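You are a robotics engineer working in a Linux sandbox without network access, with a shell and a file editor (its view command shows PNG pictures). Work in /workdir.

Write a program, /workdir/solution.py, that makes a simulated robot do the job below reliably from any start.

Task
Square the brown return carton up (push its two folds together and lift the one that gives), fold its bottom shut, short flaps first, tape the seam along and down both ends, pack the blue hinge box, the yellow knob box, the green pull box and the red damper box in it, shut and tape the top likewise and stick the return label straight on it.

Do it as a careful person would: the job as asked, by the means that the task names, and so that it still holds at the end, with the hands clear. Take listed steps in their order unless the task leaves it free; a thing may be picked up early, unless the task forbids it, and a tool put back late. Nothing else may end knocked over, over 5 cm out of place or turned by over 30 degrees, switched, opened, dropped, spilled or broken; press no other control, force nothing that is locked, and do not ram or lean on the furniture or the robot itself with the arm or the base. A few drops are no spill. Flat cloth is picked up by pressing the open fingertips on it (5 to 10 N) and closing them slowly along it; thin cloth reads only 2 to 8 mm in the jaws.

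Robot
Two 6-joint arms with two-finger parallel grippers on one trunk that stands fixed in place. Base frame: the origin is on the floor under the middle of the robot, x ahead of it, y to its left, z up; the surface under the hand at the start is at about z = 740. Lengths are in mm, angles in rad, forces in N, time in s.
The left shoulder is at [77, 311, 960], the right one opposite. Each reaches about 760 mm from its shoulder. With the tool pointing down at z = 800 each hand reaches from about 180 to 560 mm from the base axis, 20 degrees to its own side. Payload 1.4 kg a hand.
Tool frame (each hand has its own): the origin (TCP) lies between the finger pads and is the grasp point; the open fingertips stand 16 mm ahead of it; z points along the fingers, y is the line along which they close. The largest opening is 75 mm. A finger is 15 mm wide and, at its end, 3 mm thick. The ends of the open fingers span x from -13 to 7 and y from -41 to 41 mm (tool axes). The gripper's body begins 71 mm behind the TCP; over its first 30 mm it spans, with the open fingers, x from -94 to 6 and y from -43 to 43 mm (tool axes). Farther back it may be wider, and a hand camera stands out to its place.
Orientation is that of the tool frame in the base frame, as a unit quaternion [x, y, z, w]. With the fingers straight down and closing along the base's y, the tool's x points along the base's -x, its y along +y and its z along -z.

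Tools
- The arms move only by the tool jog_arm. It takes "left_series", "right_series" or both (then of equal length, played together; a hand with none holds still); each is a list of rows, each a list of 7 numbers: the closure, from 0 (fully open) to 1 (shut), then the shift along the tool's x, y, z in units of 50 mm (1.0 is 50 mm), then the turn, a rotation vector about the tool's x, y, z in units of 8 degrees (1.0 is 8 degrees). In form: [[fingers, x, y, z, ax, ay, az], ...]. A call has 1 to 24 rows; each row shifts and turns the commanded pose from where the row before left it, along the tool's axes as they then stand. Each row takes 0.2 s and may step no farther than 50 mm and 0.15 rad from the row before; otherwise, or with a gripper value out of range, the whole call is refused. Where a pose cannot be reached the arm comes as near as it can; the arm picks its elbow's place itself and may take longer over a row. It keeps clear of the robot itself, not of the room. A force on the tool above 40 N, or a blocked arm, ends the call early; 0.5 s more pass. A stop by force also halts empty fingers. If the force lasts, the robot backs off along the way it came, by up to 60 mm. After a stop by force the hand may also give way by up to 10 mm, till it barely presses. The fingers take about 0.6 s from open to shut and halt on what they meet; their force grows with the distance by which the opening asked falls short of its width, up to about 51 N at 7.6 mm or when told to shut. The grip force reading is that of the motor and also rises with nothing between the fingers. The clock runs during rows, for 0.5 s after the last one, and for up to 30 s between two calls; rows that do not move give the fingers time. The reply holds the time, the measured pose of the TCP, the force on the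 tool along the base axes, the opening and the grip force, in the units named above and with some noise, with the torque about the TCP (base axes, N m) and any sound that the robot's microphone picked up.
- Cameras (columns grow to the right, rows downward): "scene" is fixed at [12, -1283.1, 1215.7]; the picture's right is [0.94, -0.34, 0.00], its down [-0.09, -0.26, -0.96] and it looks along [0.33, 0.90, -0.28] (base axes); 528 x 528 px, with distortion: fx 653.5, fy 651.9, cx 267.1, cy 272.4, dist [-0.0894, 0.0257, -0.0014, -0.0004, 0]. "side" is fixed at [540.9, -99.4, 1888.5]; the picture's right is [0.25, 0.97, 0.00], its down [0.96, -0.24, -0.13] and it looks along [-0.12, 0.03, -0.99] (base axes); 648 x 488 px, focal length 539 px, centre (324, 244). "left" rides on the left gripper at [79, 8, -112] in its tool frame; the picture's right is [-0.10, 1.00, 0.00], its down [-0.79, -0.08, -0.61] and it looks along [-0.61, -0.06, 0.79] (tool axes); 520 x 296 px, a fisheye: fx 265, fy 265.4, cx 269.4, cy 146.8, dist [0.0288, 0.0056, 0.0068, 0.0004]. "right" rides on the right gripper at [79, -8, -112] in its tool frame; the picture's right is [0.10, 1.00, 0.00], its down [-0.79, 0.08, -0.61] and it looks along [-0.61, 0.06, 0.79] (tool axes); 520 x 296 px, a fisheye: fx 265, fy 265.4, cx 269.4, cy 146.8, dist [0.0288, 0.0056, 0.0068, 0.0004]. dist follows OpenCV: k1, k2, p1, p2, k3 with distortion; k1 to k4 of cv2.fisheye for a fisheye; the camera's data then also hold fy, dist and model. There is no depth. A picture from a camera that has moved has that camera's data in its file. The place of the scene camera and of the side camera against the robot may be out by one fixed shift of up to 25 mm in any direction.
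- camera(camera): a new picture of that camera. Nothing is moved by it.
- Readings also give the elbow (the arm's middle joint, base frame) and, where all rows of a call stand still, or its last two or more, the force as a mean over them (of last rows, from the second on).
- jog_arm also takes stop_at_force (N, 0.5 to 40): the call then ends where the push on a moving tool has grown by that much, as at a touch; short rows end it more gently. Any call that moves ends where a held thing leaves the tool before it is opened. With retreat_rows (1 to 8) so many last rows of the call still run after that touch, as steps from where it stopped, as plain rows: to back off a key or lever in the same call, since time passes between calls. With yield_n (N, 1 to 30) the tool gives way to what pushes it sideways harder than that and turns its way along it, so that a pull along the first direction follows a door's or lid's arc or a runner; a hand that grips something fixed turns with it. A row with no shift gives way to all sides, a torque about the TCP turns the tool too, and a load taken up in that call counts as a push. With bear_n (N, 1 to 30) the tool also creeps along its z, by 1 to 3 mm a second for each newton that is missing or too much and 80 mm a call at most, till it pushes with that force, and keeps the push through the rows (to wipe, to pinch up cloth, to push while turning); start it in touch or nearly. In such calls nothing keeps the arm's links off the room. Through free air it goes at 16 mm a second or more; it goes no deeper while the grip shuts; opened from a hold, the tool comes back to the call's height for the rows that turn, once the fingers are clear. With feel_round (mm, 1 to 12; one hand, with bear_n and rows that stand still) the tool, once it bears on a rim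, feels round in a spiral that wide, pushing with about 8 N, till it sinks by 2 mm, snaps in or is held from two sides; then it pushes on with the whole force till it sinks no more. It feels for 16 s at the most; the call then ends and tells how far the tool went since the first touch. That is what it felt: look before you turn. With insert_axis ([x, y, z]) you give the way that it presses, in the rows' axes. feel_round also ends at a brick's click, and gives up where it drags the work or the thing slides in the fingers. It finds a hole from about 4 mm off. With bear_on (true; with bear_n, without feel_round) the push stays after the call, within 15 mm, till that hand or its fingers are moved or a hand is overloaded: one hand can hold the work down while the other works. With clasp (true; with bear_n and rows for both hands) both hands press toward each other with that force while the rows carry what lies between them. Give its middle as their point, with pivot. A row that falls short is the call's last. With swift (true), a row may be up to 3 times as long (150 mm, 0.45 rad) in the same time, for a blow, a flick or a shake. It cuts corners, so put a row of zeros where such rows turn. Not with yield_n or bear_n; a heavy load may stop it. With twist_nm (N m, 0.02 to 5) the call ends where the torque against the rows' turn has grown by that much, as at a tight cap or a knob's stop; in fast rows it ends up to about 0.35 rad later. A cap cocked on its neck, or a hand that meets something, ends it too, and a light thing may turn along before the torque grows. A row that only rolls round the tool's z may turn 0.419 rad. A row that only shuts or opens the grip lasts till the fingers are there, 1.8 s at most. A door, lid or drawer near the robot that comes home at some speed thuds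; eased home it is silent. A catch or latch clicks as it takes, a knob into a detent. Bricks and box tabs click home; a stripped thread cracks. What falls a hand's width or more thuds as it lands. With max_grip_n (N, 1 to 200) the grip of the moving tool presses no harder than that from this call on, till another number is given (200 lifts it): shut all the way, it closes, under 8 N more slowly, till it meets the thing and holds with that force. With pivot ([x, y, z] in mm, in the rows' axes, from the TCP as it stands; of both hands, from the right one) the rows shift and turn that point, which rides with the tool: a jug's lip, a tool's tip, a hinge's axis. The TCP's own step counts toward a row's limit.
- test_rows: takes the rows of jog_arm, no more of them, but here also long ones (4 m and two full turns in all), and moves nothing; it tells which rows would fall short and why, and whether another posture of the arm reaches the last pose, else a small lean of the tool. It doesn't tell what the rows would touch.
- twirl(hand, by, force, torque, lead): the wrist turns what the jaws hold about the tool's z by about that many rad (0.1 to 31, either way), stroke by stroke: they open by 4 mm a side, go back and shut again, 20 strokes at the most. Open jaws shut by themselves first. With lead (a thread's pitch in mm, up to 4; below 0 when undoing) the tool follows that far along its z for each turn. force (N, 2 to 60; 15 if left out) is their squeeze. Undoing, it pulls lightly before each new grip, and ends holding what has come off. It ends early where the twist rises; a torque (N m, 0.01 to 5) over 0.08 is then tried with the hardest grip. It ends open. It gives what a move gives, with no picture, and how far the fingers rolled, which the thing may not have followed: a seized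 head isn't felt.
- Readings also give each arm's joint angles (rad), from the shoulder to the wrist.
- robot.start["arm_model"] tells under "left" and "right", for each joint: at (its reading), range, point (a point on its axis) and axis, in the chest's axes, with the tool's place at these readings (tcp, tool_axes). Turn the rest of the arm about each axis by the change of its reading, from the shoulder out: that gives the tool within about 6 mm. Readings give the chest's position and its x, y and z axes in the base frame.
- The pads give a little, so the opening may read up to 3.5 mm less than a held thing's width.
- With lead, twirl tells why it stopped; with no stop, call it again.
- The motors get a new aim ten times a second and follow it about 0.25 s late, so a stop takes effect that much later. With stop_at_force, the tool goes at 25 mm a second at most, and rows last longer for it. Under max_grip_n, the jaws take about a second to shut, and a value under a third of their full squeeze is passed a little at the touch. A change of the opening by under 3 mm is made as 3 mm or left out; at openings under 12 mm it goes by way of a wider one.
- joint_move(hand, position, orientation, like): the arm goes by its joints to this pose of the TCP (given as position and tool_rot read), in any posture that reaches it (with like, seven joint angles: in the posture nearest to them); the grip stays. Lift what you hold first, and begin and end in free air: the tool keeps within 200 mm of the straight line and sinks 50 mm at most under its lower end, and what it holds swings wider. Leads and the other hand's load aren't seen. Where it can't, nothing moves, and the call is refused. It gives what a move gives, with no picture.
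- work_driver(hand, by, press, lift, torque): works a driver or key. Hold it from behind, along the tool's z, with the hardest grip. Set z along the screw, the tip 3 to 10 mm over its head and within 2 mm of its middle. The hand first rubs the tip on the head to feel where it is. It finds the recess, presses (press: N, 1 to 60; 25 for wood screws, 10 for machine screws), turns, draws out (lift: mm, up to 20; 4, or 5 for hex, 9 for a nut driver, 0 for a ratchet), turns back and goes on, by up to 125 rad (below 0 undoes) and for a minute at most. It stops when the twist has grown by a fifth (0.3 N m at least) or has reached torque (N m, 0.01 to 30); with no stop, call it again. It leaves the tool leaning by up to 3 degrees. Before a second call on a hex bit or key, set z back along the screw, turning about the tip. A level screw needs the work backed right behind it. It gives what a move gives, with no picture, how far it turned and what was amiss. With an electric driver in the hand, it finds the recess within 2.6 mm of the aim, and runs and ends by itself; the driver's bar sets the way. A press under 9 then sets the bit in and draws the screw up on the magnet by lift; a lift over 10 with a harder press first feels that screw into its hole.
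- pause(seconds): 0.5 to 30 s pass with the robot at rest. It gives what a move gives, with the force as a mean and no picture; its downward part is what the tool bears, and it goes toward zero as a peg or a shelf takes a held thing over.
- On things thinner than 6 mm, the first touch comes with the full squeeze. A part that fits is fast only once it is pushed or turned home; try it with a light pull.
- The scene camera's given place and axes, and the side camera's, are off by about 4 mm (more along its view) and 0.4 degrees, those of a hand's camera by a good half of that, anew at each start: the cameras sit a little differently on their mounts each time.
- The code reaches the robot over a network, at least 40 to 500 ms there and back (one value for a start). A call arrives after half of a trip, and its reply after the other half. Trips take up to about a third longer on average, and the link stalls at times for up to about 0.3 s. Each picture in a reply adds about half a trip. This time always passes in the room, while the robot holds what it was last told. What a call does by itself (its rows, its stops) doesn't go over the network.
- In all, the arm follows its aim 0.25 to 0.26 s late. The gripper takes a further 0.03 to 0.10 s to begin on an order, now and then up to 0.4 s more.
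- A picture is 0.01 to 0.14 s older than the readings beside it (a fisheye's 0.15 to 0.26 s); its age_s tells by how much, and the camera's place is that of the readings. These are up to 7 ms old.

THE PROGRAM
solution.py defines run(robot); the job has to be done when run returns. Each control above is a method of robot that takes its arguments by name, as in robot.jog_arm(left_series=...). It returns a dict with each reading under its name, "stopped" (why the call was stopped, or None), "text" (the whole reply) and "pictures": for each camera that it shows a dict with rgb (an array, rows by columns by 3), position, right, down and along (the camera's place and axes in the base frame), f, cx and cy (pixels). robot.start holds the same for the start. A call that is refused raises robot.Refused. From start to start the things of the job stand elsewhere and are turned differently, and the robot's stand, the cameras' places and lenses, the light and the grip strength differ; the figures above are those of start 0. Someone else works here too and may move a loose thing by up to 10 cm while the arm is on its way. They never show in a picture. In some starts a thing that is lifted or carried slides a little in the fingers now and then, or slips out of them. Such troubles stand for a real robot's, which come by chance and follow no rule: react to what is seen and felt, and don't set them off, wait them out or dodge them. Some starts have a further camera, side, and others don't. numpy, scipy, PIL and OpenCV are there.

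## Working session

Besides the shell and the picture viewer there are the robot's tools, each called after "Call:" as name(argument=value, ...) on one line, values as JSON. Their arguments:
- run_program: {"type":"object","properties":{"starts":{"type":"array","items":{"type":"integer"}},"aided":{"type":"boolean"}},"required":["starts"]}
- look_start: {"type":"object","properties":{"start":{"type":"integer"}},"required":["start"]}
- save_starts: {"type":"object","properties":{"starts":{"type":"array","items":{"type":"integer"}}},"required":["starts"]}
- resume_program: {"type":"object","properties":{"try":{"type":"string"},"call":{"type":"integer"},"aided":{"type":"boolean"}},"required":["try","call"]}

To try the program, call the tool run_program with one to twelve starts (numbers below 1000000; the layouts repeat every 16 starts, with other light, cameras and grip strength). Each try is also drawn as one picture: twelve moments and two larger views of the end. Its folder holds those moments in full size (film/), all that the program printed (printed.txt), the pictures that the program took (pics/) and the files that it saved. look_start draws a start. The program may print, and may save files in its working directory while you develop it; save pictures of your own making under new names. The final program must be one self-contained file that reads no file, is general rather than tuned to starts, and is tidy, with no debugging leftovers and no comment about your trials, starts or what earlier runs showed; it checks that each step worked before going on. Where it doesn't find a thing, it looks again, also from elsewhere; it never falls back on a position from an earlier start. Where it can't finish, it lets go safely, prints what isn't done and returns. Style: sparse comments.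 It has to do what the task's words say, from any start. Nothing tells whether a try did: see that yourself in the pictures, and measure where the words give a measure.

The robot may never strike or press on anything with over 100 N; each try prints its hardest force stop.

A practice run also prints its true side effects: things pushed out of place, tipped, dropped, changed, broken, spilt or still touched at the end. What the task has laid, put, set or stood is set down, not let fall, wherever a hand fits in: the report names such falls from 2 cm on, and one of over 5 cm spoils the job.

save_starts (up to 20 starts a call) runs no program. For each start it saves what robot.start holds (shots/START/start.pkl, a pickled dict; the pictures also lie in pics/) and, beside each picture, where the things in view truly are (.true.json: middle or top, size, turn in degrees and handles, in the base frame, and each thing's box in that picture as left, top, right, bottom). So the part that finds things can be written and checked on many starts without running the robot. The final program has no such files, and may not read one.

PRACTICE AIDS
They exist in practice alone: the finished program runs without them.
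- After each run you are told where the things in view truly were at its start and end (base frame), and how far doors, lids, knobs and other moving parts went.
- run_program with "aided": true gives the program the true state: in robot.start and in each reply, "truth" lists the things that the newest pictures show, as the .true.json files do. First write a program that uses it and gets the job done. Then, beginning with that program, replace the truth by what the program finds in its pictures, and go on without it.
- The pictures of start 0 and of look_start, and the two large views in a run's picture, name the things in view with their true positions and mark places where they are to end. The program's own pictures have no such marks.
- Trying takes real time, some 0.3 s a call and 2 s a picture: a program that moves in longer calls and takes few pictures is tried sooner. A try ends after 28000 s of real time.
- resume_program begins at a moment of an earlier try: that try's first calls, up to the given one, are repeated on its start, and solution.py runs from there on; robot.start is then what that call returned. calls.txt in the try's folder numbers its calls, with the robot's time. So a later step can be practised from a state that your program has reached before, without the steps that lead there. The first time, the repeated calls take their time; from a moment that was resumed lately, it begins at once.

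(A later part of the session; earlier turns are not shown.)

Call:
run_program(starts=[101,102,103,104,105,106,107,108,109,110,111,112], aided=true)

```text
start 101: the program ran to its end; ended at 2063 s after 1279 calls; force stops 0; side effects: none; picture: runs/133_start101/film.png
truly, at the start (base frame, mm): brown return carton middle [468.0, 136.0, 742.0], turned -88.0 degrees; blue hinge box middle [472.0, 442.0, 759.0], turned 97.0 degrees; brown return carton inside top [423.0, 134.0, 818.0], turned -88.0 degrees; yellow knob box middle [338.0, 335.0, 759.0], turned 26.0 degrees; green pull box middle [653.0, 244.0, 755.0], turned 67.0 degrees; red damper box middle [328.0, 497.0, 754.0], turned -33.0 degrees; return label middle [412.0, -404.0, 815.0], turned -74.0 degrees; brown return carton back bottom flap middle [384.0, -17.0, 751.0], turned to 0.0 degrees (shut 90.0, open 0.0); brown return carton right bottom flap middle [389.0, -52.0, 744.0], turned to -0.0 degrees (shut 90.0, open 0.0); brown return carton left bottom flap middle [382.0, 168.0, 748.0], turned to 0.0 degrees (shut 90.0, open 0.0); brown return carton front bottom flap middle [379.0, 133.0, 742.0], turned to 0.0 degrees (shut 90.0, open 0.0); brown return carton left wall middle [467.0, 171.0, 748.0], turned to 2.0 degrees (shut 90.0, open 0.0); brown return carton back wall middle [473.0, -14.0, 751.0], turned to 178.0 degrees (shut 90.0, open 0.0); brown return carton left top flap middle [552.0, 174.0, 748.0], turned to 0.0 degrees (shut 90.0, open 0.0); brown return carton back top flap middle [562.0, -11.0, 751.0], turned to 0.0 degrees (shut 90.0, open 0.0); brown return carton front top flap middle [557.0, 139.0, 742.0], turned to 0.0 degrees (shut 90.0, open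 0.0)
truly, at the end (base frame, mm): brown return carton middle [504.0, 24.0, 792.0], turned -89.0 degrees; blue hinge box middle [468.0, 34.0, 766.0], turned -91.0 degrees; brown return carton inside top [427.0, 23.0, 748.0], turned -89.0 degrees; yellow knob box middle [473.0, 37.0, 804.0], turned -91.0 degrees; green pull box middle [393.0, 34.0, 762.0], turned 91.0 degrees; red damper box middle [395.0, 34.0, 791.0], turned 92.0 degrees; return label middle [397.0, 17.0, 845.0], turned 0.0 degrees; label feeder middle [437.0, -397.0, 777.0], turned -74.0 degrees; brown return carton left wall middle [425.0, 133.0, 792.0], turned to 88.9 degrees (shut 90.0, open 0.0); brown return carton left top flap middle [426.0, 95.0, 839.0], turned to 89.9 degrees (shut 90.0, open 0.0); red tape gun middle [517.0, -203.0, 769.0], turned 5.0 degrees; brown return carton right wall middle [430.0, -91.0, 792.0], turned to 88.9 degrees (shut 90.0, open 0.0)
truly, parts that move: brown return carton back bottom flap turns from 90 (shut) to 0 (open) degrees: 0 at the start, -10.9 to 90.6 on the way, 90 at the end; brown return carton right bottom flap turns from 90 (shut) to 0 (open) degrees: -0 at the start, -0 to 153.3 on the way, 89.7 at the end; brown return carton left bottom flap turns from 90 (shut) to 0 (open) degrees: 0 at the start, 0 to 153.5 on the way, 89.7 at the end; brown return carton front bottom flap turns from 90 (shut) to 0 (open) degrees: 0 at the start, -1.3 to 90.7 on the way, 90 at the end; brown return carton left wall turns from 90 (shut) to 0 (open) degrees: 2 at the start, 2 to 132.6 on the way, 88.9 at the end; brown return carton back wall turns from 90 (shut) to 0 (open) degrees: 178 at the start, 47.4 to 178 on the way, 91.1 at the end; brown return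 carton left top flap turns from 90 (shut) to 0 (open) degrees: 0 at the start, -3.9 to 101 on the way, 89.9 at the end; brown return carton back top flap turns from 90 (shut) to 0 (open) degrees: 0 at the start, -1.4 to 90.3 on the way, 90.2 at the end

start 102: the program ran to its end; ended at 2132 s after 1329 calls; force stops 0; side effects: none; picture: runs/133_start102/film.png
truly, at the start (base frame, mm): blue hinge box middle [695.0, 253.0, 759.0], turned -84.0 degrees; brown return carton inside top [377.0, 264.0, 818.0], turned -86.0 degrees; yellow knob box middle [387.0, 462.0, 759.0], turned 8.0 degrees; green pull box middle [488.0, 476.0, 755.0], turned 85.0 degrees; red damper box middle [632.0, 503.0, 754.0], turned 7.0 degrees; return label middle [472.0, -346.0, 815.0], turned -71.0 degrees; brown return carton right bottom flap middle [350.0, 76.0, 744.0], turned to -0.0 degrees (shut 90.0, open 0.0); brown return carton back bottom flap middle [344.0, 111.0, 751.0], turned to 0.0 degrees (shut 90.0, open 0.0); brown return carton left bottom flap middle [334.0, 296.0, 748.0], turned to 0.0 degrees (shut 90.0, open 0.0); brown return carton front bottom flap middle [333.0, 261.0, 742.0], turned to 0.0 degrees (shut 90.0, open 0.0); brown return carton right wall middle [435.0, 82.0, 744.0], turned to 2.0 degrees (shut 90.0, open 0.0); brown return carton back wall middle [432.0, 118.0, 751.0], turned to 178.0 degrees (shut 90.0, open 0.0); brown return carton left wall middle [419.0, 302.0, 748.0], turned to 2.0 degrees (shut 90.0, open 0.0); brown return carton right top flap middle [520.0, 89.0, 744.0], turned to -0.0 degrees (shut 90.0, open 0.0); brown return carton back top flap middle [521.0, 124.0, 751.0], turned to 0.0 degrees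 (shut 90.0, open 0.0); brown return carton left top flap middle [503.0, 308.0, 748.0], turned to 0.0 degrees (shut 90.0, open 0.0)
truly, at the end (base frame, mm): brown return carton middle [459.0, -100.0, 792.0], turned -78.0 degrees; blue hinge box middle [422.0, -93.0, 765.0], turned 100.0 degrees; yellow knob box middle [430.0, -96.0, 803.0], turned -78.0 degrees; green pull box middle [352.0, -105.0, 762.0], turned -84.0 degrees; red damper box middle [356.0, -105.0, 791.0], turned -85.0 degrees; return label middle [472.0, -346.0, 815.0], turned -71.0 degrees; brown return carton back top flap middle [330.0, -125.0, 874.0], turned to 36.6 degrees (shut 90.0, open 0.0); brown return carton right top flap middle [400.0, -187.0, 837.0], turned to 93.4 degrees (shut 90.0, open 0.0); brown return carton front top flap middle [457.0, -100.0, 881.0], turned to 3.3 degrees (shut 90.0, open 0.0); brown return carton right wall middle [407.0, -224.0, 792.0], turned to 90.8 degrees (shut 90.0, open 0.0); brown return carton back wall middle [308.0, -130.0, 792.0], turned to 89.2 degrees (shut 90.0, open 0.0); brown return carton left top flap middle [367.0, -43.0, 841.0], turned to 86.7 degrees (shut 90.0, open 0.0); brown return carton back bottom flap middle [345.0, -122.0, 742.0], turned to 90.0 degrees (shut 90.0, open 0.0); brown return carton front bottom flap middle [421.0, -108.0, 742.0], turned to 90.0 degrees (shut 90.0, open 0.0); label feeder middle [496.0, -337.0, 777.0], turned -71.0 degrees; brown return carton left wall middle [360.0, -5.0, 792.0], turned to 90.8 degrees (shut 90.0, open 0.0)
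truly, parts that move: brown return carton right bottom flap turns from 90 (shut) to 0 (open) degrees: -0 at the start, -0.1 to 153.5 on the way, 89.7 at the end; brown return carton back bottom flap turns from 90 (shut) to 0 (open) degrees: 0 at the start, -10.6 to 90.5 on the way, 90 at the end; brown return carton left bottom flap turns from 90 (shut) to 0 (open) degrees: 0 at the start, 0 to 154.5 on the way, 89.7 at the end; brown return carton front bottom flap turns from 90 (shut) to 0 (open) degrees: 0 at the start, -0.8 to 90.6 on the way, 90 at the end; brown return carton right wall turns from 90 (shut) to 0 (open) degrees: 2 at the start, 2 to 134.3 on the way, 90.8 at the end; brown return carton back wall turns from 90 (shut) to 0 (open) degrees: 178 at the start, 45.7 to 178 on the way, 89.2 at the end; brown return carton left wall turns from 90 (shut) to 0 (open) degrees: 2 at the start, 2 to 134.3 on the way, 90.8 at the end; brown return carton right top flap turns from 90 (shut) to 0 (open) degrees: -0 at the start, -0 to 154.3 on the way, 93.4 at the end

start 103: the program ran to its end; ended at 2489 s after 1360 calls; force stops 0; side effects: none; picture: runs/133_start103/film.png
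truly, at the start (base frame, mm): brown return carton middle [379.0, 83.0, 742.0], turned -79.0 degrees; blue hinge box middle [249.0, 327.0, 759.0], turned -96.0 degrees; brown return carton inside top [335.0, 74.0, 818.0], turned -79.0 degrees; yellow knob box middle [352.0, 354.0, 759.0], turned -150.0 degrees; green pull box middle [617.0, 332.0, 755.0], turned 133.0 degrees; red damper box middle [488.0, 337.0, 754.0], turned -85.0 degrees; return label middle [504.0, -416.0, 815.0], turned -109.0 degrees; brown return carton back bottom flap middle [320.0, -81.0, 751.0], turned to 0.0 degrees (shut 90.0, open 0.0); brown return carton front bottom flap middle [291.0, 66.0, 742.0], turned to 0.0 degrees (shut 90.0, open 0.0); brown return carton left bottom flap middle [288.0, 101.0, 748.0], turned to 0.0 degrees (shut 90.0, open 0.0); brown return carton back wall middle [408.0, -64.0, 751.0], turned to 178.0 degrees (shut 90.0, open 0.0); brown return carton left wall middle [372.0, 117.0, 748.0], turned to 2.0 degrees (shut 90.0, open 0.0); brown return carton back top flap middle [495.0, -47.0, 751.0], turned to 0.0 degrees (shut 90.0, open 0.0); brown return carton front top flap middle [466.0, 100.0, 742.0], turned to 0.0 degrees (shut 90.0, open 0.0); brown return carton left top flap middle [455.0, 134.0, 748.0], turned to 0.0 degrees (shut 90.0, open 0.0); red tape gun middle [501.0, -260.0, 769.0], turned 6.0 degrees
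truly, at the end (base frame, mm): brown return carton middle [517.0, -22.0, 792.0], turned -91.0 degrees; blue hinge box middle [475.0, -11.0, 766.0], turned 90.0 degrees; yellow knob box middle [491.0, -9.0, 804.0], turned 89.0 degrees; green pull box middle [411.0, -13.0, 762.0], turned 89.0 degrees; red damper box middle [411.0, -10.0, 791.0], turned 89.0 degrees; return label middle [407.0, -25.0, 845.0], turned -1.0 degrees; label feeder middle [528.0, -425.0, 777.0], turned -109.0 degrees; red tape gun middle [501.0, -264.0, 769.0], turned 5.0 degrees; brown return carton right wall middle [439.0, -134.0, 792.0], turned to 89.1 degrees (shut 90.0, open 0.0); brown return carton right top flap middle [439.0, -96.0, 837.0], turned to 93.3 degrees (shut 90.0, open 0.0); brown return carton left wall middle [442.0, 89.0, 792.0], turned to 89.1 degrees (shut 90.0, open 0.0)
truly, parts that move: brown return carton back bottom flap turns from 90 (shut) to 0 (open) degrees: 0 at the start, -9.8 to 90.8 on the way, 90 at the end; brown return carton front bottom flap turns from 90 (shut) to 0 (open) degrees: 0 at the start, -1 to 90.9 on the way, 90 at the end; brown return carton left bottom flap turns from 90 (shut) to 0 (open) degrees: 0 at the start, 0 to 154.5 on the way, 89.7 at the end; brown return carton back wall turns from 90 (shut) to 0 (open) degrees: 178 at the start, 46.1 to 178 on the way, 90.9 at the end; brown return carton left wall turns from 90 (shut) to 0 (open) degrees: 2 at the start, 2 to 133.9 on the way, 89.1 at the end; brown return carton back top flap turns from 90 (shut) to 0 (open) degrees: 0 at the start, -2.1 to 90.3 on the way, 90.1 at the end; brown return carton front top flap turns from 90 (shut) to 0 (open) degrees: 0 at the start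, -6.8 to 90.4 on the way, 90.2 at the end; brown return carton left top flap turns from 90 (shut) to 0 (open) degrees: 0 at the start, -4.3 to 101 on the way, 89.9 at the end

start 104: the program ran to its end; ended at 3034 s after 1598 calls; force stops 0; side effects: none; picture: runs/133_start104/film.png
truly, at the start (base frame, mm): brown return carton middle [334.0, 90.0, 742.0], turned -95.0 degrees; blue hinge box middle [233.0, 290.0, 759.0], turned 31.0 degrees; brown return carton inside top [289.0, 93.0, 818.0], turned -95.0 degrees; yellow knob box middle [366.0, 355.0, 759.0], turned 124.0 degrees; green pull box middle [541.0, 288.0, 755.0], turned 21.0 degrees; red damper box middle [639.0, 393.0, 754.0], turned -53.0 degrees; return label middle [466.0, -446.0, 815.0], turned -100.0 degrees; brown return carton back bottom flap middle [233.0, -52.0, 751.0], turned to 0.0 degrees (shut 90.0, open 0.0); brown return carton back wall middle [321.0, -60.0, 751.0], turned to 178.0 degrees (shut 90.0, open 0.0); brown return carton front bottom flap middle [245.0, 97.0, 742.0], turned to 0.0 degrees (shut 90.0, open 0.0); brown return carton left bottom flap middle [252.0, 132.0, 748.0], turned to 0.0 degrees (shut 90.0, open 0.0); brown return carton left wall middle [337.0, 125.0, 748.0], turned to 2.0 degrees (shut 90.0, open 0.0); brown return carton back top flap middle [410.0, -67.0, 751.0], turned to 0.0 degrees (shut 90.0, open 0.0); brown return carton front top flap middle [422.0, 82.0, 742.0], turned to 0.0 degrees (shut 90.0, open 0.0); brown return carton left top flap middle [421.0, 117.0, 748.0], turned to 0.0 degrees (shut 90.0, open 0.0); red tape gun middle [411.0, -288.0, 769.0], turned -2.0 degrees
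truly, at the end (base frame, mm): brown return carton middle [499.0, -22.0, 792.0], turned -90.0 degrees; blue hinge box middle [462.0, -10.0, 766.0], turned -94.0 degrees; yellow knob box middle [470.0, -9.0, 804.0], turned 88.0 degrees; green pull box middle [387.0, -10.0, 762.0], turned -90.0 degrees; red damper box middle [394.0, -8.0, 791.0], turned -90.0 degrees; return label middle [389.0, -24.0, 845.0], turned -1.0 degrees; label feeder middle [492.0, -450.0, 777.0], turned -100.0 degrees; red tape gun middle [410.0, -288.0, 769.0], turned -2.0 degrees; brown return carton right wall middle [422.0, -133.0, 792.0], turned to 90.5 degrees (shut 90.0, open 0.0); brown return carton right top flap middle [422.0, -95.0, 837.0], turned to 93.3 degrees (shut 90.0, open 0.0); brown return carton left wall middle [422.0, 90.0, 792.0], turned to 90.5 degrees (shut 90.0, open 0.0)
truly, parts that move: brown return carton back bottom flap turns from 90 (shut) to 0 (open) degrees: 0 at the start, -10.4 to 90.6 on the way, 90 at the end; brown return carton back wall turns from 90 (shut) to 0 (open) degrees: 178 at the start, 45.9 to 178 on the way, 89.5 at the end; brown return carton front bottom flap turns from 90 (shut) to 0 (open) degrees: 0 at the start, -0.8 to 90.6 on the way, 90 at the end; brown return carton left bottom flap turns from 90 (shut) to 0 (open) degrees: 0 at the start, 0 to 153.8 on the way, 89.7 at the end; brown return carton left wall turns from 90 (shut) to 0 (open) degrees: 2 at the start, 2 to 134.1 on the way, 90.5 at the end; brown return carton back top flap turns from 90 (shut) to 0 (open) degrees: 0 at the start, -0.3 to 90.4 on the way, 90.2 at the end; brown return carton front top flap turns from 90 (shut) to 0 (open) degrees: 0 at the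 start, -11 to 90.4 on the way, 90.2 at the end; brown return carton left top flap turns from 90 (shut) to 0 (open) degrees: 0 at the start, -3.4 to 100.9 on the way, 89.9 at the end

start 105: the program ran to its end; ended at 2322 s after 1323 calls; force stops 0; side effects: none; picture: runs/133_start105/film.png
truly, at the start (base frame, mm): brown return carton middle [465.0, 133.0, 742.0], turned -2.0 degrees; blue hinge box middle [600.0, 519.0, 759.0], turned -106.0 degrees; brown return carton inside top [464.0, 88.0, 818.0], turned -2.0 degrees; yellow knob box middle [451.0, 505.0, 759.0], turned 176.0 degrees; green pull box middle [532.0, 364.0, 755.0], turned -153.0 degrees; red damper box middle [316.0, 469.0, 754.0], turned -67.0 degrees; return label middle [445.0, -322.0, 815.0], turned -108.0 degrees; brown return carton left bottom flap middle [428.0, 49.0, 748.0], turned to 0.0 degrees (shut 90.0, open 0.0); brown return carton front bottom flap middle [463.0, 44.0, 742.0], turned to 0.0 degrees (shut 90.0, open 0.0); brown return carton left wall middle [430.0, 134.0, 748.0], turned to 2.0 degrees (shut 90.0, open 0.0); brown return carton left top flap middle [433.0, 219.0, 748.0], turned to 0.0 degrees (shut 90.0, open 0.0); red tape gun middle [539.0, -117.0, 769.0], turned 12.0 degrees; brown return carton front top flap middle [468.0, 222.0, 742.0], turned to 0.0 degrees (shut 90.0, open 0.0); brown return carton back bottom flap middle [612.0, 39.0, 751.0], turned to 0.0 degrees (shut 90.0, open 0.0); brown return carton back wall middle [615.0, 128.0, 751.0], turned to 178.0 degrees (shut 90.0, open 0.0); label feeder middle [470.0, -330.0, 777.0], turned -108.0 degrees
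truly, at the end (base frame, mm): brown return carton middle [510.0, 87.0, 792.0], turned -98.0 degrees; blue hinge box middle [469.0, 107.0, 766.0], turned 80.0 degrees; brown return carton inside top [434.0, 98.0, 748.0], turned -98.0 degrees; yellow knob box middle [483.0, 107.0, 804.0], turned 82.0 degrees; green pull box middle [403.0, 111.0, 762.0], turned 83.0 degrees; red damper box middle [407.0, 120.0, 791.0], turned 82.0 degrees; return label middle [400.0, 102.0, 845.0], turned -10.0 degrees; label feeder middle [470.0, -331.0, 777.0], turned -108.0 degrees; brown return carton left wall middle [449.0, 208.0, 792.0], turned to 89.7 degrees (shut 90.0, open 0.0); brown return carton left top flap middle [444.0, 170.0, 839.0], turned to 89.9 degrees (shut 90.0, open 0.0); brown return carton back top flap middle [396.0, 103.0, 843.0], turned to 90.2 degrees (shut 90.0, open 0.0); brown return carton left bottom flap middle [444.0, 170.0, 745.0], turned to 89.7 degrees (shut 90.0, open 0.0); brown return carton back wall middle [358.0, 108.0, 792.0], turned to 90.3 degrees (shut 90.0, open 0.0); brown return carton front top flap middle [473.0, 92.0, 843.0], turned to 90.2 degrees (shut 90.0, open 0.0); brown return carton back bottom flap middle [396.0, 103.0, 742.0], turned to 90.0 degrees (shut 90.0, open 0.0)
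truly, parts that move: brown return carton left bottom flap turns from 90 (shut) to 0 (open) degrees: 0 at the start, 0 to 154 on the way, 89.7 at the end; brown return carton front bottom flap turns from 90 (shut) to 0 (open) degrees: 0 at the start, -1.1 to 90.6 on the way, 90 at the end; brown return carton left wall turns from 90 (shut) to 0 (open) degrees: 2 at the start, 2 to 132.6 on the way, 89.7 at the end; brown return carton left top flap turns from 90 (shut) to 0 (open) degrees: 0 at the start, -2.3 to 101.1 on the way, 89.9 at the end; brown return carton front top flap turns from 90 (shut) to 0 (open) degrees: 0 at the start, -9.7 to 90.4 on the way, 90.2 at the end; brown return carton back bottom flap turns from 90 (shut) to 0 (open) degrees: 0 at the start, -10.6 to 90.6 on the way, 90 at the end; brown return carton back wall turns from 90 (shut) to 0 (open) degrees: 178 at the start, 47.4 to 178 on the way, 90.3 at the end; brown return carton back top flap turns from 90 (shut) to 0 (open) degrees: 0 at the start, -1.5 to 90.3 on the way, 90.2 at the end

start 106: the program ran to its end; ended at 693 s after 369 calls; force stops 0; side effects: none; picture: runs/133_start106/film.png
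truly, at the start (base frame, mm): brown return carton middle [416.0, 11.0, 742.0], turned -95.0 degrees; blue hinge box middle [383.0, 306.0, 759.0], turned 113.0 degrees; brown return carton inside top [371.0, 15.0, 818.0], turned -95.0 degrees; yellow knob box middle [424.0, 434.0, 759.0], turned 30.0 degrees; green pull box middle [517.0, 305.0, 755.0], turned 124.0 degrees; red damper box middle [265.0, 289.0, 754.0], turned 118.0 degrees; return label middle [461.0, -487.0, 815.0], turned -78.0 degrees; brown return carton back bottom flap middle [314.0, -130.0, 751.0], turned to 0.0 degrees (shut 90.0, open 0.0); brown return carton front bottom flap middle [327.0, 19.0, 742.0], turned to 0.0 degrees (shut 90.0, open 0.0); brown return carton left bottom flap middle [334.0, 54.0, 748.0], turned to 0.0 degrees (shut 90.0, open 0.0); brown return carton back wall middle [402.0, -138.0, 751.0], turned to 178.0 degrees (shut 90.0, open 0.0); brown return carton left wall middle [419.0, 46.0, 748.0], turned to 2.0 degrees (shut 90.0, open 0.0); brown return carton back top flap middle [491.0, -146.0, 751.0], turned to 0.0 degrees (shut 90.0, open 0.0); brown return carton front top flap middle [504.0, 3.0, 742.0], turned to 0.0 degrees (shut 90.0, open 0.0); brown return carton left top flap middle [504.0, 39.0, 748.0], turned to 0.0 degrees (shut 90.0, open 0.0); red tape gun middle [470.0, -325.0, 769.0], turned 0.0 degrees
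truly, at the end (base frame, mm): brown return carton middle [453.0, 164.0, 762.0], turned -129.0 degrees; blue hinge box middle [383.0, 307.0, 759.0], turned 113.0 degrees; brown return carton inside top [430.0, 183.0, 846.0], turned -129.0 degrees; yellow knob box middle [424.0, 434.0, 759.0], turned 30.0 degrees; green pull box middle [519.0, 310.0, 755.0], turned 127.0 degrees; red damper box middle [265.0, 289.0, 754.0], turned 118.0 degrees; return label middle [461.0, -487.0, 815.0], turned -78.0 degrees; brown return carton right bottom flap middle [331.0, 125.0, 853.0], turned to 1.4 degrees (shut 90.0, open 0.0); brown return carton right wall middle [395.0, 71.0, 838.0], turned to 92.7 degrees (shut 90.0, open 0.0); brown return carton back bottom flap middle [412.0, 207.0, 930.0], turned to 0.2 degrees (shut 90.0, open 0.0); brown return carton right top flap middle [459.0, 18.0, 822.0], turned to 0.0 degrees (shut 90.0, open 0.0); brown return carton back wall middle [479.0, 151.0, 913.0], turned to 87.3 degrees (shut 90.0, open 0.0); brown return carton front bottom flap middle [385.0, 219.0, 780.0], turned to 1.4 degrees (shut 90.0, open 0.0); brown return carton back top flap middle [546.0, 96.0, 897.0], turned to 0.0 degrees (shut 90.0, open 0.0); brown return carton left bottom flap middle [472.0, 296.0, 854.0], turned to 1.3 degrees (shut 90.0, open 0.0); brown return carton front top flap middle [520.0, 108.0, 747.0], turned to 2.1 degrees (shut 90.0, open 0.0)
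truly, parts that move: brown return carton back bottom flap turns from 90 (shut) to 0 (open) degrees: 0 at the start, -0.7 to 0.2 on the way, 0.2 at the end; brown return carton front bottom flap turns from 90 (shut) to 0 (open) degrees: 0 at the start, -1.1 to 1.4 on the way, 1.4 at the end; brown return carton left bottom flap turns from 90 (shut) to 0 (open) degrees: 0 at the start, 0 to 2.4 on the way, 1.3 at the end; brown return carton back wall turns from 90 (shut) to 0 (open) degrees: 178 at the start, 45 to 178 on the way, 87.3 at the end; brown return carton left wall turns from 90 (shut) to 0 (open) degrees: 2 at the start, 2 to 135 on the way, 92.7 at the end; brown return carton back top flap turns from 90 (shut) to 0 (open) degrees: 0 at the start, 0 to 0 on the way, 0 at the end; brown return carton front top flap turns from 90 (shut) to 0 (open) degrees: 0 at the start, 0 to 2.3 on the way, 2.1 at the end; brown return carton left top flap turns from 90 (shut) to 0 (open) degrees: 0 at the start, 0 to 0 on the way, 0 at the end

start 107: the program ran to its end; ended at 2148 s after 1304 calls; force stops 0; side effects: none; picture: runs/133_start107/film.png
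truly, at the start (base frame, mm): brown return carton middle [375.0, 206.0, 742.0], turned -87.0 degrees; blue hinge box middle [298.0, 419.0, 759.0], turned 133.0 degrees; brown return carton inside top [331.0, 203.0, 818.0], turned -87.0 degrees; yellow knob box middle [240.0, 539.0, 759.0], turned -160.0 degrees; green pull box middle [542.0, 427.0, 755.0], turned 2.0 degrees; red damper box middle [452.0, 587.0, 754.0], turned 148.0 degrees; return label middle [508.0, -347.0, 815.0], turned -61.0 degrees; brown return carton back bottom flap middle [295.0, 51.0, 751.0], turned to 0.0 degrees (shut 90.0, open 0.0); brown return carton back wall middle [384.0, 56.0, 751.0], turned to 178.0 degrees (shut 90.0, open 0.0); brown return carton front bottom flap middle [287.0, 200.0, 742.0], turned to 0.0 degrees (shut 90.0, open 0.0); brown return carton left bottom flap middle [289.0, 236.0, 748.0], turned to 0.0 degrees (shut 90.0, open 0.0); brown return carton back top flap middle [473.0, 61.0, 751.0], turned to 0.0 degrees (shut 90.0, open 0.0); brown return carton left wall middle [373.0, 241.0, 748.0], turned to 2.0 degrees (shut 90.0, open 0.0); red tape gun middle [405.0, -160.0, 769.0], turned 7.0 degrees; brown return carton front top flap middle [464.0, 211.0, 742.0], turned to 0.0 degrees (shut 90.0, open 0.0); brown return carton left top flap middle [458.0, 246.0, 748.0], turned to 0.0 degrees (shut 90.0, open 0.0)
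truly, at the end (base frame, mm): blue hinge box middle [478.0, 94.0, 765.0], turned -90.0 degrees; brown return carton inside top [444.0, 80.0, 748.0], turned -90.0 degrees; yellow knob box middle [492.0, 94.0, 803.0], turned 90.0 degrees; green pull box middle [410.0, 90.0, 762.0], turned -90.0 degrees; red damper box middle [413.0, 93.0, 791.0], turned -90.0 degrees; return label middle [407.0, 79.0, 845.0], turned -1.0 degrees; label feeder middle [530.0, -335.0, 777.0], turned -61.0 degrees; brown return carton left wall middle [443.0, 192.0, 792.0], turned to 90.1 degrees (shut 90.0, open 0.0); brown return carton left top flap middle [443.0, 154.0, 839.0], turned to 89.9 degrees (shut 90.0, open 0.0); red tape gun middle [399.0, -161.0, 769.0], turned 8.0 degrees; brown return carton left bottom flap middle [443.0, 154.0, 745.0], turned to 89.7 degrees (shut 90.0, open 0.0); brown return carton back top flap middle [405.0, 80.0, 843.0], turned to 90.2 degrees (shut 90.0, open 0.0); brown return carton back wall middle [367.0, 80.0, 792.0], turned to 89.9 degrees (shut 90.0, open 0.0)
truly, parts that move: brown return carton back bottom flap turns from 90 (shut) to 0 (open) degrees: 0 at the start, -9.5 to 90.6 on the way, 90 at the end; brown return carton back wall turns from 90 (shut) to 0 (open) degrees: 178 at the start, 45 to 178 on the way, 89.9 at the end; brown return carton front bottom flap turns from 90 (shut) to 0 (open) degrees: 0 at the start, -0.8 to 90.7 on the way, 90 at the end; brown return carton left bottom flap turns from 90 (shut) to 0 (open) degrees: 0 at the start, 0 to 154.8 on the way, 89.7 at the end; brown return carton back top flap turns from 90 (shut) to 0 (open) degrees: 0 at the start, -0.4 to 90.3 on the way, 90.2 at the end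; brown return carton left wall turns from 90 (shut) to 0 (open) degrees: 2 at the start, 2 to 135 on the way, 90.1 at the end; brown return carton front top flap turns from 90 (shut) to 0 (open) degrees: 0 at the start, -6.8 to 90.4 on the way, 90.2 at the end; brown return carton left top flap turns from 90 (shut) to 0 (open) degrees: 0 at the start, -2.8 to 100.8 on the way, 89.9 at the end

start 108: the program ran to its end; ended at 2462 s after 1358 calls; force stops 0; side effects: none; picture: runs/133_start108/film.png
truly, at the start (base frame, mm): blue hinge box middle [457.0, 318.0, 759.0], turned 5.0 degrees; brown return carton inside top [386.0, 137.0, 818.0], turned -94.0 degrees; yellow knob box middle [555.0, 435.0, 759.0], turned 135.0 degrees; green pull box middle [685.0, 58.0, 755.0], turned -119.0 degrees; red damper box middle [673.0, 280.0, 754.0], turned -76.0 degrees; return label middle [547.0, -405.0, 815.0], turned -90.0 degrees; brown return carton left bottom flap middle [348.0, 175.0, 748.0], turned to 0.0 degrees (shut 90.0, open 0.0); brown return carton front bottom flap middle [341.0, 140.0, 742.0], turned to 0.0 degrees (shut 90.0, open 0.0); brown return carton left wall middle [433.0, 168.0, 748.0], turned to 2.0 degrees (shut 90.0, open 0.0); brown return carton left top flap middle [517.0, 162.0, 748.0], turned to 0.0 degrees (shut 90.0, open 0.0); brown return carton front top flap middle [519.0, 126.0, 742.0], turned to 0.0 degrees (shut 90.0, open 0.0); brown return carton back bottom flap middle [330.0, -9.0, 751.0], turned to 0.0 degrees (shut 90.0, open 0.0); brown return carton back wall middle [418.0, -16.0, 751.0], turned to 178.0 degrees (shut 90.0, open 0.0); label feeder middle [573.0, -404.0, 777.0], turned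 -90.0 degrees; brown return carton right bottom flap middle [331.0, -45.0, 744.0], turned to -0.0 degrees (shut 90.0, open 0.0); brown return carton right wall middle [416.0, -51.0, 744.0], turned to 2.0 degrees (shut 90.0, open 0.0)
truly, at the end (base frame, mm): brown return carton middle [516.0, 22.0, 792.0], turned -90.0 degrees; blue hinge box middle [479.0, 32.0, 766.0], turned -92.0 degrees; brown return carton inside top [440.0, 22.0, 748.0], turned -90.0 degrees; yellow knob box middle [486.0, 37.0, 804.0], turned -93.0 degrees; green pull box middle [406.0, 38.0, 762.0], turned 90.0 degrees; red damper box middle [411.0, 38.0, 791.0], turned 90.0 degrees; return label middle [406.0, 21.0, 845.0], turned 0.0 degrees; label feeder middle [573.0, -404.0, 777.0], turned -90.0 degrees; brown return carton left wall middle [439.0, 134.0, 792.0], turned to 90.5 degrees (shut 90.0, open 0.0); brown return carton left top flap middle [439.0, 96.0, 839.0], turned to 89.9 degrees (shut 90.0, open 0.0); red tape gun middle [539.0, -209.0, 769.0], turned 25.0 degrees; brown return carton right wall middle [440.0, -89.0, 792.0], turned to 90.5 degrees (shut 90.0, open 0.0)
truly, parts that move: brown return carton left bottom flap turns from 90 (shut) to 0 (open) degrees: 0 at the start, -0.1 to 153.8 on the way, 89.7 at the end; brown return carton front bottom flap turns from 90 (shut) to 0 (open) degrees: 0 at the start, -1.1 to 90.7 on the way, 90 at the end; brown return carton left wall turns from 90 (shut) to 0 (open) degrees: 2 at the start, 2 to 134.2 on the way, 90.5 at the end; brown return carton left top flap turns from 90 (shut) to 0 (open) degrees: 0 at the start, -6.4 to 101 on the way, 89.9 at the end; brown return carton front top flap turns from 90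 (shut) to 0 (open) degrees: 0 at the start, -9.7 to 90.4 on the way, 90.2 at the end; brown return carton back bottom flap turns from 90 (shut) to 0 (open) degrees: 0 at the start, -10.3 to 90.5 on the way, 90 at the end; brown return carton back wall turns from 90 (shut) to 0 (open) degrees: 178 at the start, 45.8 to 178 on the way, 89.5 at the end; brown return carton right bottom flap turns from 90 (shut) to 0 (open) degrees: -0 at the start, -0 to 153.7 on the way, 89.7 at the end

start 109: the program ran to its end; ended at 2065 s after 1306 calls; force stops 0; side effects: none; picture: runs/133_start109/film.png
truly, at the start (base frame, mm): brown return carton middle [371.0, 115.0, 742.0], turned -94.0 degrees; blue hinge box middle [349.0, 321.0, 759.0], turned 55.0 degrees; brown return carton inside top [326.0, 119.0, 818.0], turned -94.0 degrees; yellow knob box middle [324.0, 516.0, 759.0], turned -161.0 degrees; green pull box middle [555.0, 361.0, 755.0], turned 11.0 degrees; red damper box middle [472.0, 525.0, 754.0], turned 67.0 degrees; return label middle [551.0, -436.0, 815.0], turned -65.0 degrees; red tape gun middle [502.0, -266.0, 769.0], turned -4.0 degrees; brown return carton left bottom flap middle [289.0, 157.0, 748.0], turned to 0.0 degrees (shut 90.0, open 0.0); label feeder middle [575.0, -425.0, 777.0], turned -65.0 degrees; brown return carton left wall middle [373.0, 150.0, 748.0], turned to 2.0 degrees (shut 90.0, open 0.0); brown return carton left top flap middle [458.0, 144.0, 748.0], turned to 0.0 degrees (shut 90.0, open 0.0); brown return carton front bottom flap middle [282.0, 122.0, 742.0], turned to 0.0 degrees (shut 90.0, open 0.0); brown return carton right wall middle [357.0, -69.0, 744.0], turned to 2.0 degrees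 (shut 90.0, open 0.0); brown return carton right bottom flap middle [272.0, -63.0, 744.0], turned to -0.0 degrees (shut 90.0, open 0.0); brown return carton right top flap middle [441.0, -76.0, 744.0], turned to -0.0 degrees (shut 90.0, open 0.0)
truly, at the end (base frame, mm): brown return carton middle [518.0, -19.0, 792.0], turned -89.0 degrees; blue hinge box middle [478.0, -5.0, 765.0], turned -89.0 degrees; brown return carton inside top [441.0, -20.0, 748.0], turned -89.0 degrees; yellow knob box middle [490.0, -6.0, 803.0], turned 91.0 degrees; green pull box middle [405.0, -7.0, 762.0], turned -89.0 degrees; red damper box middle [413.0, -6.0, 791.0], turned -89.0 degrees; return label middle [406.0, -18.0, 845.0], turned -1.0 degrees; label feeder middle [575.0, -425.0, 777.0], turned -65.0 degrees; red tape gun middle [502.0, -265.0, 769.0], turned -4.0 degrees; brown return carton right wall middle [443.0, -131.0, 792.0], turned to 90.5 degrees (shut 90.0, open 0.0); brown return carton right top flap middle [443.0, -93.0, 837.0], turned to 93.9 degrees (shut 90.0, open 0.0); brown return carton left wall middle [439.0, 93.0, 792.0], turned to 90.5 degrees (shut 90.0, open 0.0)
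truly, parts that move: brown return carton left bottom flap turns from 90 (shut) to 0 (open) degrees: 0 at the start, 0 to 154 on the way, 89.7 at the end; brown return carton left wall turns from 90 (shut) to 0 (open) degrees: 2 at the start, 2 to 134.3 on the way, 90.5 at the end; brown return carton left top flap turns from 90 (shut) to 0 (open) degrees: 0 at the start, -3.6 to 101 on the way, 89.9 at the end; brown return carton front bottom flap turns from 90 (shut) to 0 (open) degrees: 0 at the start, -1.2 to 90.6 on the way, 90 at the end; brown return carton right wall turns from 90 (shut) to 0 (open) degrees: 2 at the start, 2 to 134.3 on the way, 90.5 at the end; brown return carton right bottom flap turns from 90 (shut) to 0 (open) degrees: -0 at the start, -0 to 154.1 on the way, 89.7 at the end; brown return carton right top flap turns from 90 (shut) to 0 (open) degrees: -0 at the start, -1.4 to 154.5 on the way, 93.9 at the end; brown return carton front top flap turns from 90 (shut) to 0 (open) degrees: 0 at the start, -7.9 to 90.4 on the way, 90.2 at the end

start 110: the program ran to its end; ended at 2514 s after 1368 calls; force stops 0; side effects: none; picture: runs/133_start110/film.png
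truly, at the start (base frame, mm): brown return carton middle [460.0, 101.0, 742.0], turned -102.0 degrees; blue hinge box middle [371.0, 365.0, 759.0], turned -2.0 degrees; brown return carton inside top [416.0, 110.0, 818.0], turned -102.0 degrees; yellow knob box middle [491.0, 294.0, 759.0], turned 118.0 degrees; green pull box middle [617.0, 329.0, 755.0], turned -30.0 degrees; red damper box middle [679.0, 219.0, 754.0], turned 100.0 degrees; return label middle [680.0, -436.0, 815.0], turned -89.0 degrees; brown return carton back bottom flap middle [342.0, -27.0, 751.0], turned to 0.0 degrees (shut 90.0, open 0.0); brown return carton right bottom flap middle [339.0, -62.0, 744.0], turned to -0.0 degrees (shut 90.0, open 0.0); brown return carton back wall middle [429.0, -45.0, 751.0], turned to 178.0 degrees (shut 90.0, open 0.0); brown return carton right wall middle [422.0, -80.0, 744.0], turned to 2.0 degrees (shut 90.0, open 0.0); brown return carton front bottom flap middle [373.0, 120.0, 742.0], turned to 0.0 degrees (shut 90.0, open 0.0); brown return carton left bottom flap middle [384.0, 153.0, 748.0], turned to 0.0 degrees (shut 90.0, open 0.0); brown return carton back top flap middle [516.0, -64.0, 751.0], turned to 0.0 degrees (shut 90.0, open 0.0); brown return carton right top flap middle [505.0, -97.0, 744.0], turned to -0.0 degrees (shut 90.0, open 0.0); brown return carton left wall middle [467.0, 136.0, 748.0], turned to 2.0 degrees (shut 90.0, open 0.0)
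truly, at the end (base frame, mm): brown return carton middle [517.0, -21.0, 792.0], turned -90.0 degrees; blue hinge box middle [478.0, -8.0, 765.0], turned -90.0 degrees; brown return carton inside top [440.0, -20.0, 748.0], turned -90.0 degrees; yellow knob box middle [486.0, -8.0, 803.0], turned -90.0 degrees; green pull box middle [407.0, -11.0, 762.0], turned -90.0 degrees; red damper box middle [411.0, -3.0, 791.0], turned -91.0 degrees; return label middle [408.0, -22.0, 845.0], turned -1.0 degrees; red tape gun middle [516.0, -264.0, 769.0], turned 4.0 degrees; brown return carton right wall middle [440.0, -133.0, 792.0], turned to 89.2 degrees (shut 90.0, open 0.0); brown return carton right top flap middle [440.0, -95.0, 837.0], turned to 93.6 degrees (shut 90.0, open 0.0); brown return carton left wall middle [441.0, 90.0, 792.0], turned to 89.2 degrees (shut 90.0, open 0.0)
truly, parts that move: brown return carton back bottom flap turns from 90 (shut) to 0 (open) degrees: 0 at the start, -9.8 to 90.8 on the way, 90 at the end; brown return carton right bottom flap turns from 90 (shut) to 0 (open) degrees: -0 at the start, -0 to 152.8 on the way, 89.7 at the end; brown return carton back wall turns from 90 (shut) to 0 (open) degrees: 178 at the start, 47.8 to 178 on the way, 90.8 at the end; brown return carton right wall turns from 90 (shut) to 0 (open) degrees: 2 at the start, 2 to 132.2 on the way, 89.2 at the end; brown return carton front bottom flap turns from 90 (shut) to 0 (open) degrees: 0 at the start, -0.8 to 90.9 on the way, 90 at the end; brown return carton left bottom flap turns from 90 (shut) to 0 (open) degrees: 0 at the start, 0 to 153.6 on the way, 89.7 at the end; brown return carton back top flap turns from 90 (shut) to 0 (open) degrees: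 0 at the start, -0.6 to 90.3 on the way, 90.2 at the end; brown return carton right top flap turns from 90 (shut) to 0 (open) degrees: -0 at the start, -1.4 to 154.1 on the way, 93.6 at the end

start 111: the program ran to its end; ended at 2453 s after 1394 calls; force stops 0; side effects: none; picture: runs/133_start111/film.png
truly, at the start (base frame, mm): brown return carton middle [440.0, 160.0, 742.0], turned -90.0 degrees; blue hinge box middle [363.0, 513.0, 759.0], turned -101.0 degrees; brown return carton inside top [395.0, 160.0, 818.0], turned -90.0 degrees; yellow knob box middle [456.0, 558.0, 759.0], turned 101.0 degrees; green pull box middle [642.0, 350.0, 755.0], turned -172.0 degrees; red damper box middle [511.0, 418.0, 754.0], turned 86.0 degrees; return label middle [525.0, -355.0, 815.0], turned -90.0 degrees; brown return carton back bottom flap middle [351.0, 10.0, 751.0], turned to 0.0 degrees (shut 90.0, open 0.0); brown return carton right bottom flap middle [355.0, -25.0, 744.0], turned to -0.0 degrees (shut 90.0, open 0.0); brown return carton back wall middle [440.0, 10.0, 751.0], turned to 178.0 degrees (shut 90.0, open 0.0); brown return carton front bottom flap middle [351.0, 160.0, 742.0], turned to 0.0 degrees (shut 90.0, open 0.0); brown return carton left bottom flap middle [355.0, 195.0, 748.0], turned to 0.0 degrees (shut 90.0, open 0.0); brown return carton left wall middle [440.0, 195.0, 748.0], turned to 2.0 degrees (shut 90.0, open 0.0); brown return carton back top flap middle [529.0, 10.0, 751.0], turned to 0.0 degrees (shut 90.0, open 0.0); red tape gun middle [474.0, -206.0, 769.0], turned 10.0 degrees; brown return carton front top flap middle [529.0, 160.0, 742.0], turned to 0.0 degrees (shut 90.0, open 0.0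)
truly, at the end (base frame, mm): brown return carton middle [522.0, 42.0, 792.0], turned -89.0 degrees; blue hinge box middle [478.0, 54.0, 765.0], turned 92.0 degrees; brown return carton inside top [445.0, 41.0, 748.0], turned -89.0 degrees; yellow knob box middle [486.0, 56.0, 803.0], turned -88.0 degrees; green pull box middle [409.0, 53.0, 762.0], turned 91.0 degrees; red damper box middle [416.0, 56.0, 791.0], turned -89.0 degrees; return label middle [415.0, 40.0, 845.0], turned 0.0 degrees; label feeder middle [551.0, -355.0, 777.0], turned -90.0 degrees; red tape gun middle [477.0, -206.0, 769.0], turned 10.0 degrees; brown return carton left wall middle [442.0, 152.0, 792.0], turned to 89.6 degrees (shut 90.0, open 0.0); brown return carton left top flap middle [443.0, 114.0, 839.0], turned to 89.9 degrees (shut 90.0, open 0.0)
truly, parts that move: brown return carton back bottom flap turns from 90 (shut) to 0 (open) degrees: 0 at the start, -9 to 90.8 on the way, 90 at the end; brown return carton right bottom flap turns from 90 (shut) to 0 (open) degrees: -0 at the start, -0 to 154.3 on the way, 89.7 at the end; brown return carton back wall turns from 90 (shut) to 0 (open) degrees: 178 at the start, 45.3 to 178 on the way, 90.4 at the end; brown return carton front bottom flap turns from 90 (shut) to 0 (open) degrees: 0 at the start, -0.9 to 90.9 on the way, 90 at the end; brown return carton left bottom flap turns from 90 (shut) to 0 (open) degrees: 0 at the start, 0 to 154.7 on the way, 89.7 at the end; brown return carton left wall turns from 90 (shut) to 0 (open) degrees: 2 at the start, 2 to 134.7 on the way, 89.6 at the end; brown return carton back top flap turns from 90 (shut) to 0 (open) degrees: 0 at the start, -0.3 to 90.3 on the way, 90.2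 at the end; brown return carton front top flap turns from 90 (shut) to 0 (open) degrees: 0 at the start, -9.7 to 90.4 on the way, 90.2 at the end

start 112: the program ran to its end; ended at 2719 s after 1373 calls; force stops 0; side effects: none; picture: runs/133_start112/film.png
truly, at the start (base frame, mm): brown return carton middle [417.0, -74.0, 742.0], turned -14.0 degrees; blue hinge box middle [365.0, 320.0, 759.0], turned 141.0 degrees; brown return carton inside top [406.0, -117.0, 818.0], turned -14.0 degrees; yellow knob box middle [632.0, 295.0, 759.0], turned -140.0 degrees; green pull box middle [611.0, 143.0, 755.0], turned -161.0 degrees; red damper box middle [434.0, 185.0, 754.0], turned -39.0 degrees; return label middle [471.0, -536.0, 815.0], turned -78.0 degrees; brown return carton left bottom flap middle [362.0, -148.0, 748.0], turned to 0.0 degrees (shut 90.0, open 0.0); brown return carton front bottom flap middle [395.0, -160.0, 742.0], turned to 0.0 degrees (shut 90.0, open 0.0); brown return carton left wall middle [383.0, -66.0, 748.0], turned to 2.0 degrees (shut 90.0, open 0.0); red tape gun middle [468.0, -315.0, 769.0], turned -12.0 degrees; brown return carton back bottom flap middle [540.0, -197.0, 751.0], turned to 0.0 degrees (shut 90.0, open 0.0); brown return carton left top flap middle [404.0, 17.0, 748.0], turned to 0.0 degrees (shut 90.0, open 0.0); brown return carton back wall middle [562.0, -111.0, 751.0], turned to 178.0 degrees (shut 90.0, open 0.0); brown return carton front top flap middle [439.0, 12.0, 742.0], turned to 0.0 degrees (shut 90.0, open 0.0); brown return carton back top flap middle [584.0, -25.0, 751.0], turned to 0.0 degrees (shut 90.0, open 0.0)
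truly, at the end (base frame, mm): brown return carton middle [460.0, -100.0, 792.0], turned -76.0 degrees; blue hinge box middle [422.0, -96.0, 766.0], turned 104.0 degrees; brown return carton inside top [385.0, -118.0, 748.0], turned -76.0 degrees; yellow knob box middle [429.0, -87.0, 804.0], turned 104.0 degrees; green pull box middle [352.0, -110.0, 762.0], turned 103.0 degrees; red damper box middle [354.0, -107.0, 791.0], turned -77.0 degrees; return label middle [471.0, -536.0, 815.0], turned -78.0 degrees; brown return carton back top flap middle [331.0, -130.0, 874.0], turned to 34.7 degrees (shut 90.0, open 0.0); brown return carton left top flap middle [367.0, -46.0, 842.0], turned to 85.9 degrees (shut 90.0, open 0.0); brown return carton front top flap middle [459.0, -100.0, 881.0], turned to 1.1 degrees (shut 90.0, open 0.0); brown return carton left wall middle [358.0, -9.0, 792.0], turned to 90.4 degrees (shut 90.0, open 0.0); brown return carton back wall middle [310.0, -135.0, 792.0], turned to 89.6 degrees (shut 90.0, open 0.0); brown return carton right top flap middle [403.0, -189.0, 837.0], turned to 93.6 degrees (shut 90.0, open 0.0); brown return carton left bottom flap middle [367.0, -46.0, 745.0], turned to 89.7 degrees (shut 90.0, open 0.0); brown return carton back bottom flap middle [347.0, -126.0, 742.0], turned to 90.0 degrees (shut 90.0, open 0.0); brown return carton front bottom flap middle [423.0, -109.0, 742.0], turned to 90.0 degrees (shut 90.0, open 0.0)
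truly, parts that move: brown return carton left bottom flap turns from 90 (shut) to 0 (open) degrees: 0 at the start, 0 to 154.4 on the way, 89.7 at the end; brown return carton front bottom flap turns from 90 (shut) to 0 (open) degrees: 0 at the start, -1 to 90.6 on the way, 90 at the end; brown return carton left wall turns from 90 (shut) to 0 (open) degrees: 2 at the start, 2 to 135 on the way, 90.4 at the end; brown return carton back bottom flap turns from 90 (shut) to 0 (open) degrees: 0 at the start, -10.1 to 90.6 on the way, 90 at the end; brown return carton left top flap turns from 90 (shut) to 0 (open) degrees: 0 at the start, -5.1 to 101 on the way, 85.9 at the end; brown return carton back wall turns from 90 (shut) to 0 (open) degrees: 178 at the start, 45 to 178 on the way, 89.6 at the end; brown return carton front top flap turns from 90 (shut) to 0 (open) degrees: 0 at the start, -11.5 to 14.5 on the way, 1.1 at the end; brown return carton back top flap turns from 90 (shut) to 0 (open) degrees: 0 at the start, -1.9 to 68.2 on the way, 34.7 at the end
```

```bash
cd /workdir; cp final.py solution.py; for d in runs/133_*; do echo "== $d $(grep CHECKPOINT $d/log.txt | tail -1) shifts $(grep -c 'shifted l' $d/log.txt)"; grep -E "TROUBLE|MISS|AGAIN|Traceback|held thing|blocked|force|thud" $d/log.txt | cut -c1-170; done
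```

```text
== runs/133_start101 [1279 2063s] CHECKPOINT rest shifts 3
== runs/133_start102 [982 1597s] CHECKPOINT short2 shifts 4
[1047 1692s] AGAIN the result does not hold
[1141 1840s] AGAIN the result does not hold
[1235 1986s] AGAIN the result does not hold
[1329 2131s] AGAIN the result does not hold
[1329 2131s] Traceback (most recent call last):
== runs/133_start103 [1360 2489s] CHECKPOINT rest shifts 4
== runs/133_start104 [1598 3034s] CHECKPOINT rest shifts 3
[613 1180s] TROUBLE the green is not to be seen ['<lambda>', 'make_room', 'handle', '<lambda>', 'get_ready', 'find']
[638 1228s] AGAIN the green is not to be seen
[679 1300s] MISS the green has moved
[1176 2260s] AGAIN the result does not hold
[1441 2731s] TROUBLE the right arm falls short ['return_gun', 'move_gun', 'handle', 'work', 'take_gun', 'find']
[1479 2797s] AGAIN the right arm falls short
== runs/133_start105 [1323 2322s] CHECKPOINT rest shifts 3
== runs/133_start106 [142 221s] CHECKPOINT parked shifts 0
[286 497s] TROUBLE the carton is not to be seen ['<lambda>', 'handle', 'square', 'find_carton']
Traceback (most recent call last):
== runs/133_start107 [1304 2148s] CHECKPOINT rest shifts 3
== runs/133_start108 [1358 2462s] CHECKPOINT rest shifts 3
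== runs/133_start109 [1306 2065s] CHECKPOINT rest shifts 3
== runs/133_start110 [1368 2514s] CHECKPOINT rest shifts 2
[365 729s] MISS the gun slid in the fingers
[400 791s] MISS the gun slid in the fingers
[1247 2288s] stopped in row 4 (right hand): the held thing left the tool; the commanded pose is now the measured one
[1247 2288s] MISS stopped in row 4 (right hand): the held thing left the tool; the commanded pose is now the measured one
== runs/133_start111 [1394 2452s] CHECKPOINT rest shifts 3
[285 558s] AGAIN the result does not hold
[315 638s] AGAIN the result does not hold
[985 1757s] AGAIN the result does not hold
== runs/133_start112 [1023 2045s] CHECKPOINT short2 shifts 4
[1088 2166s] AGAIN the result does not hold
[1182 2345s] AGAIN the result does not hold
[1276 2528s] AGAIN the result does not hold
[1343 2654s] stopped in row 5 (left hand): the held thing left the tool; the commanded pose is now the measured one
[1373 2718s] AGAIN the result does not hold
[1373 2718s] Traceback (most recent call last):
```

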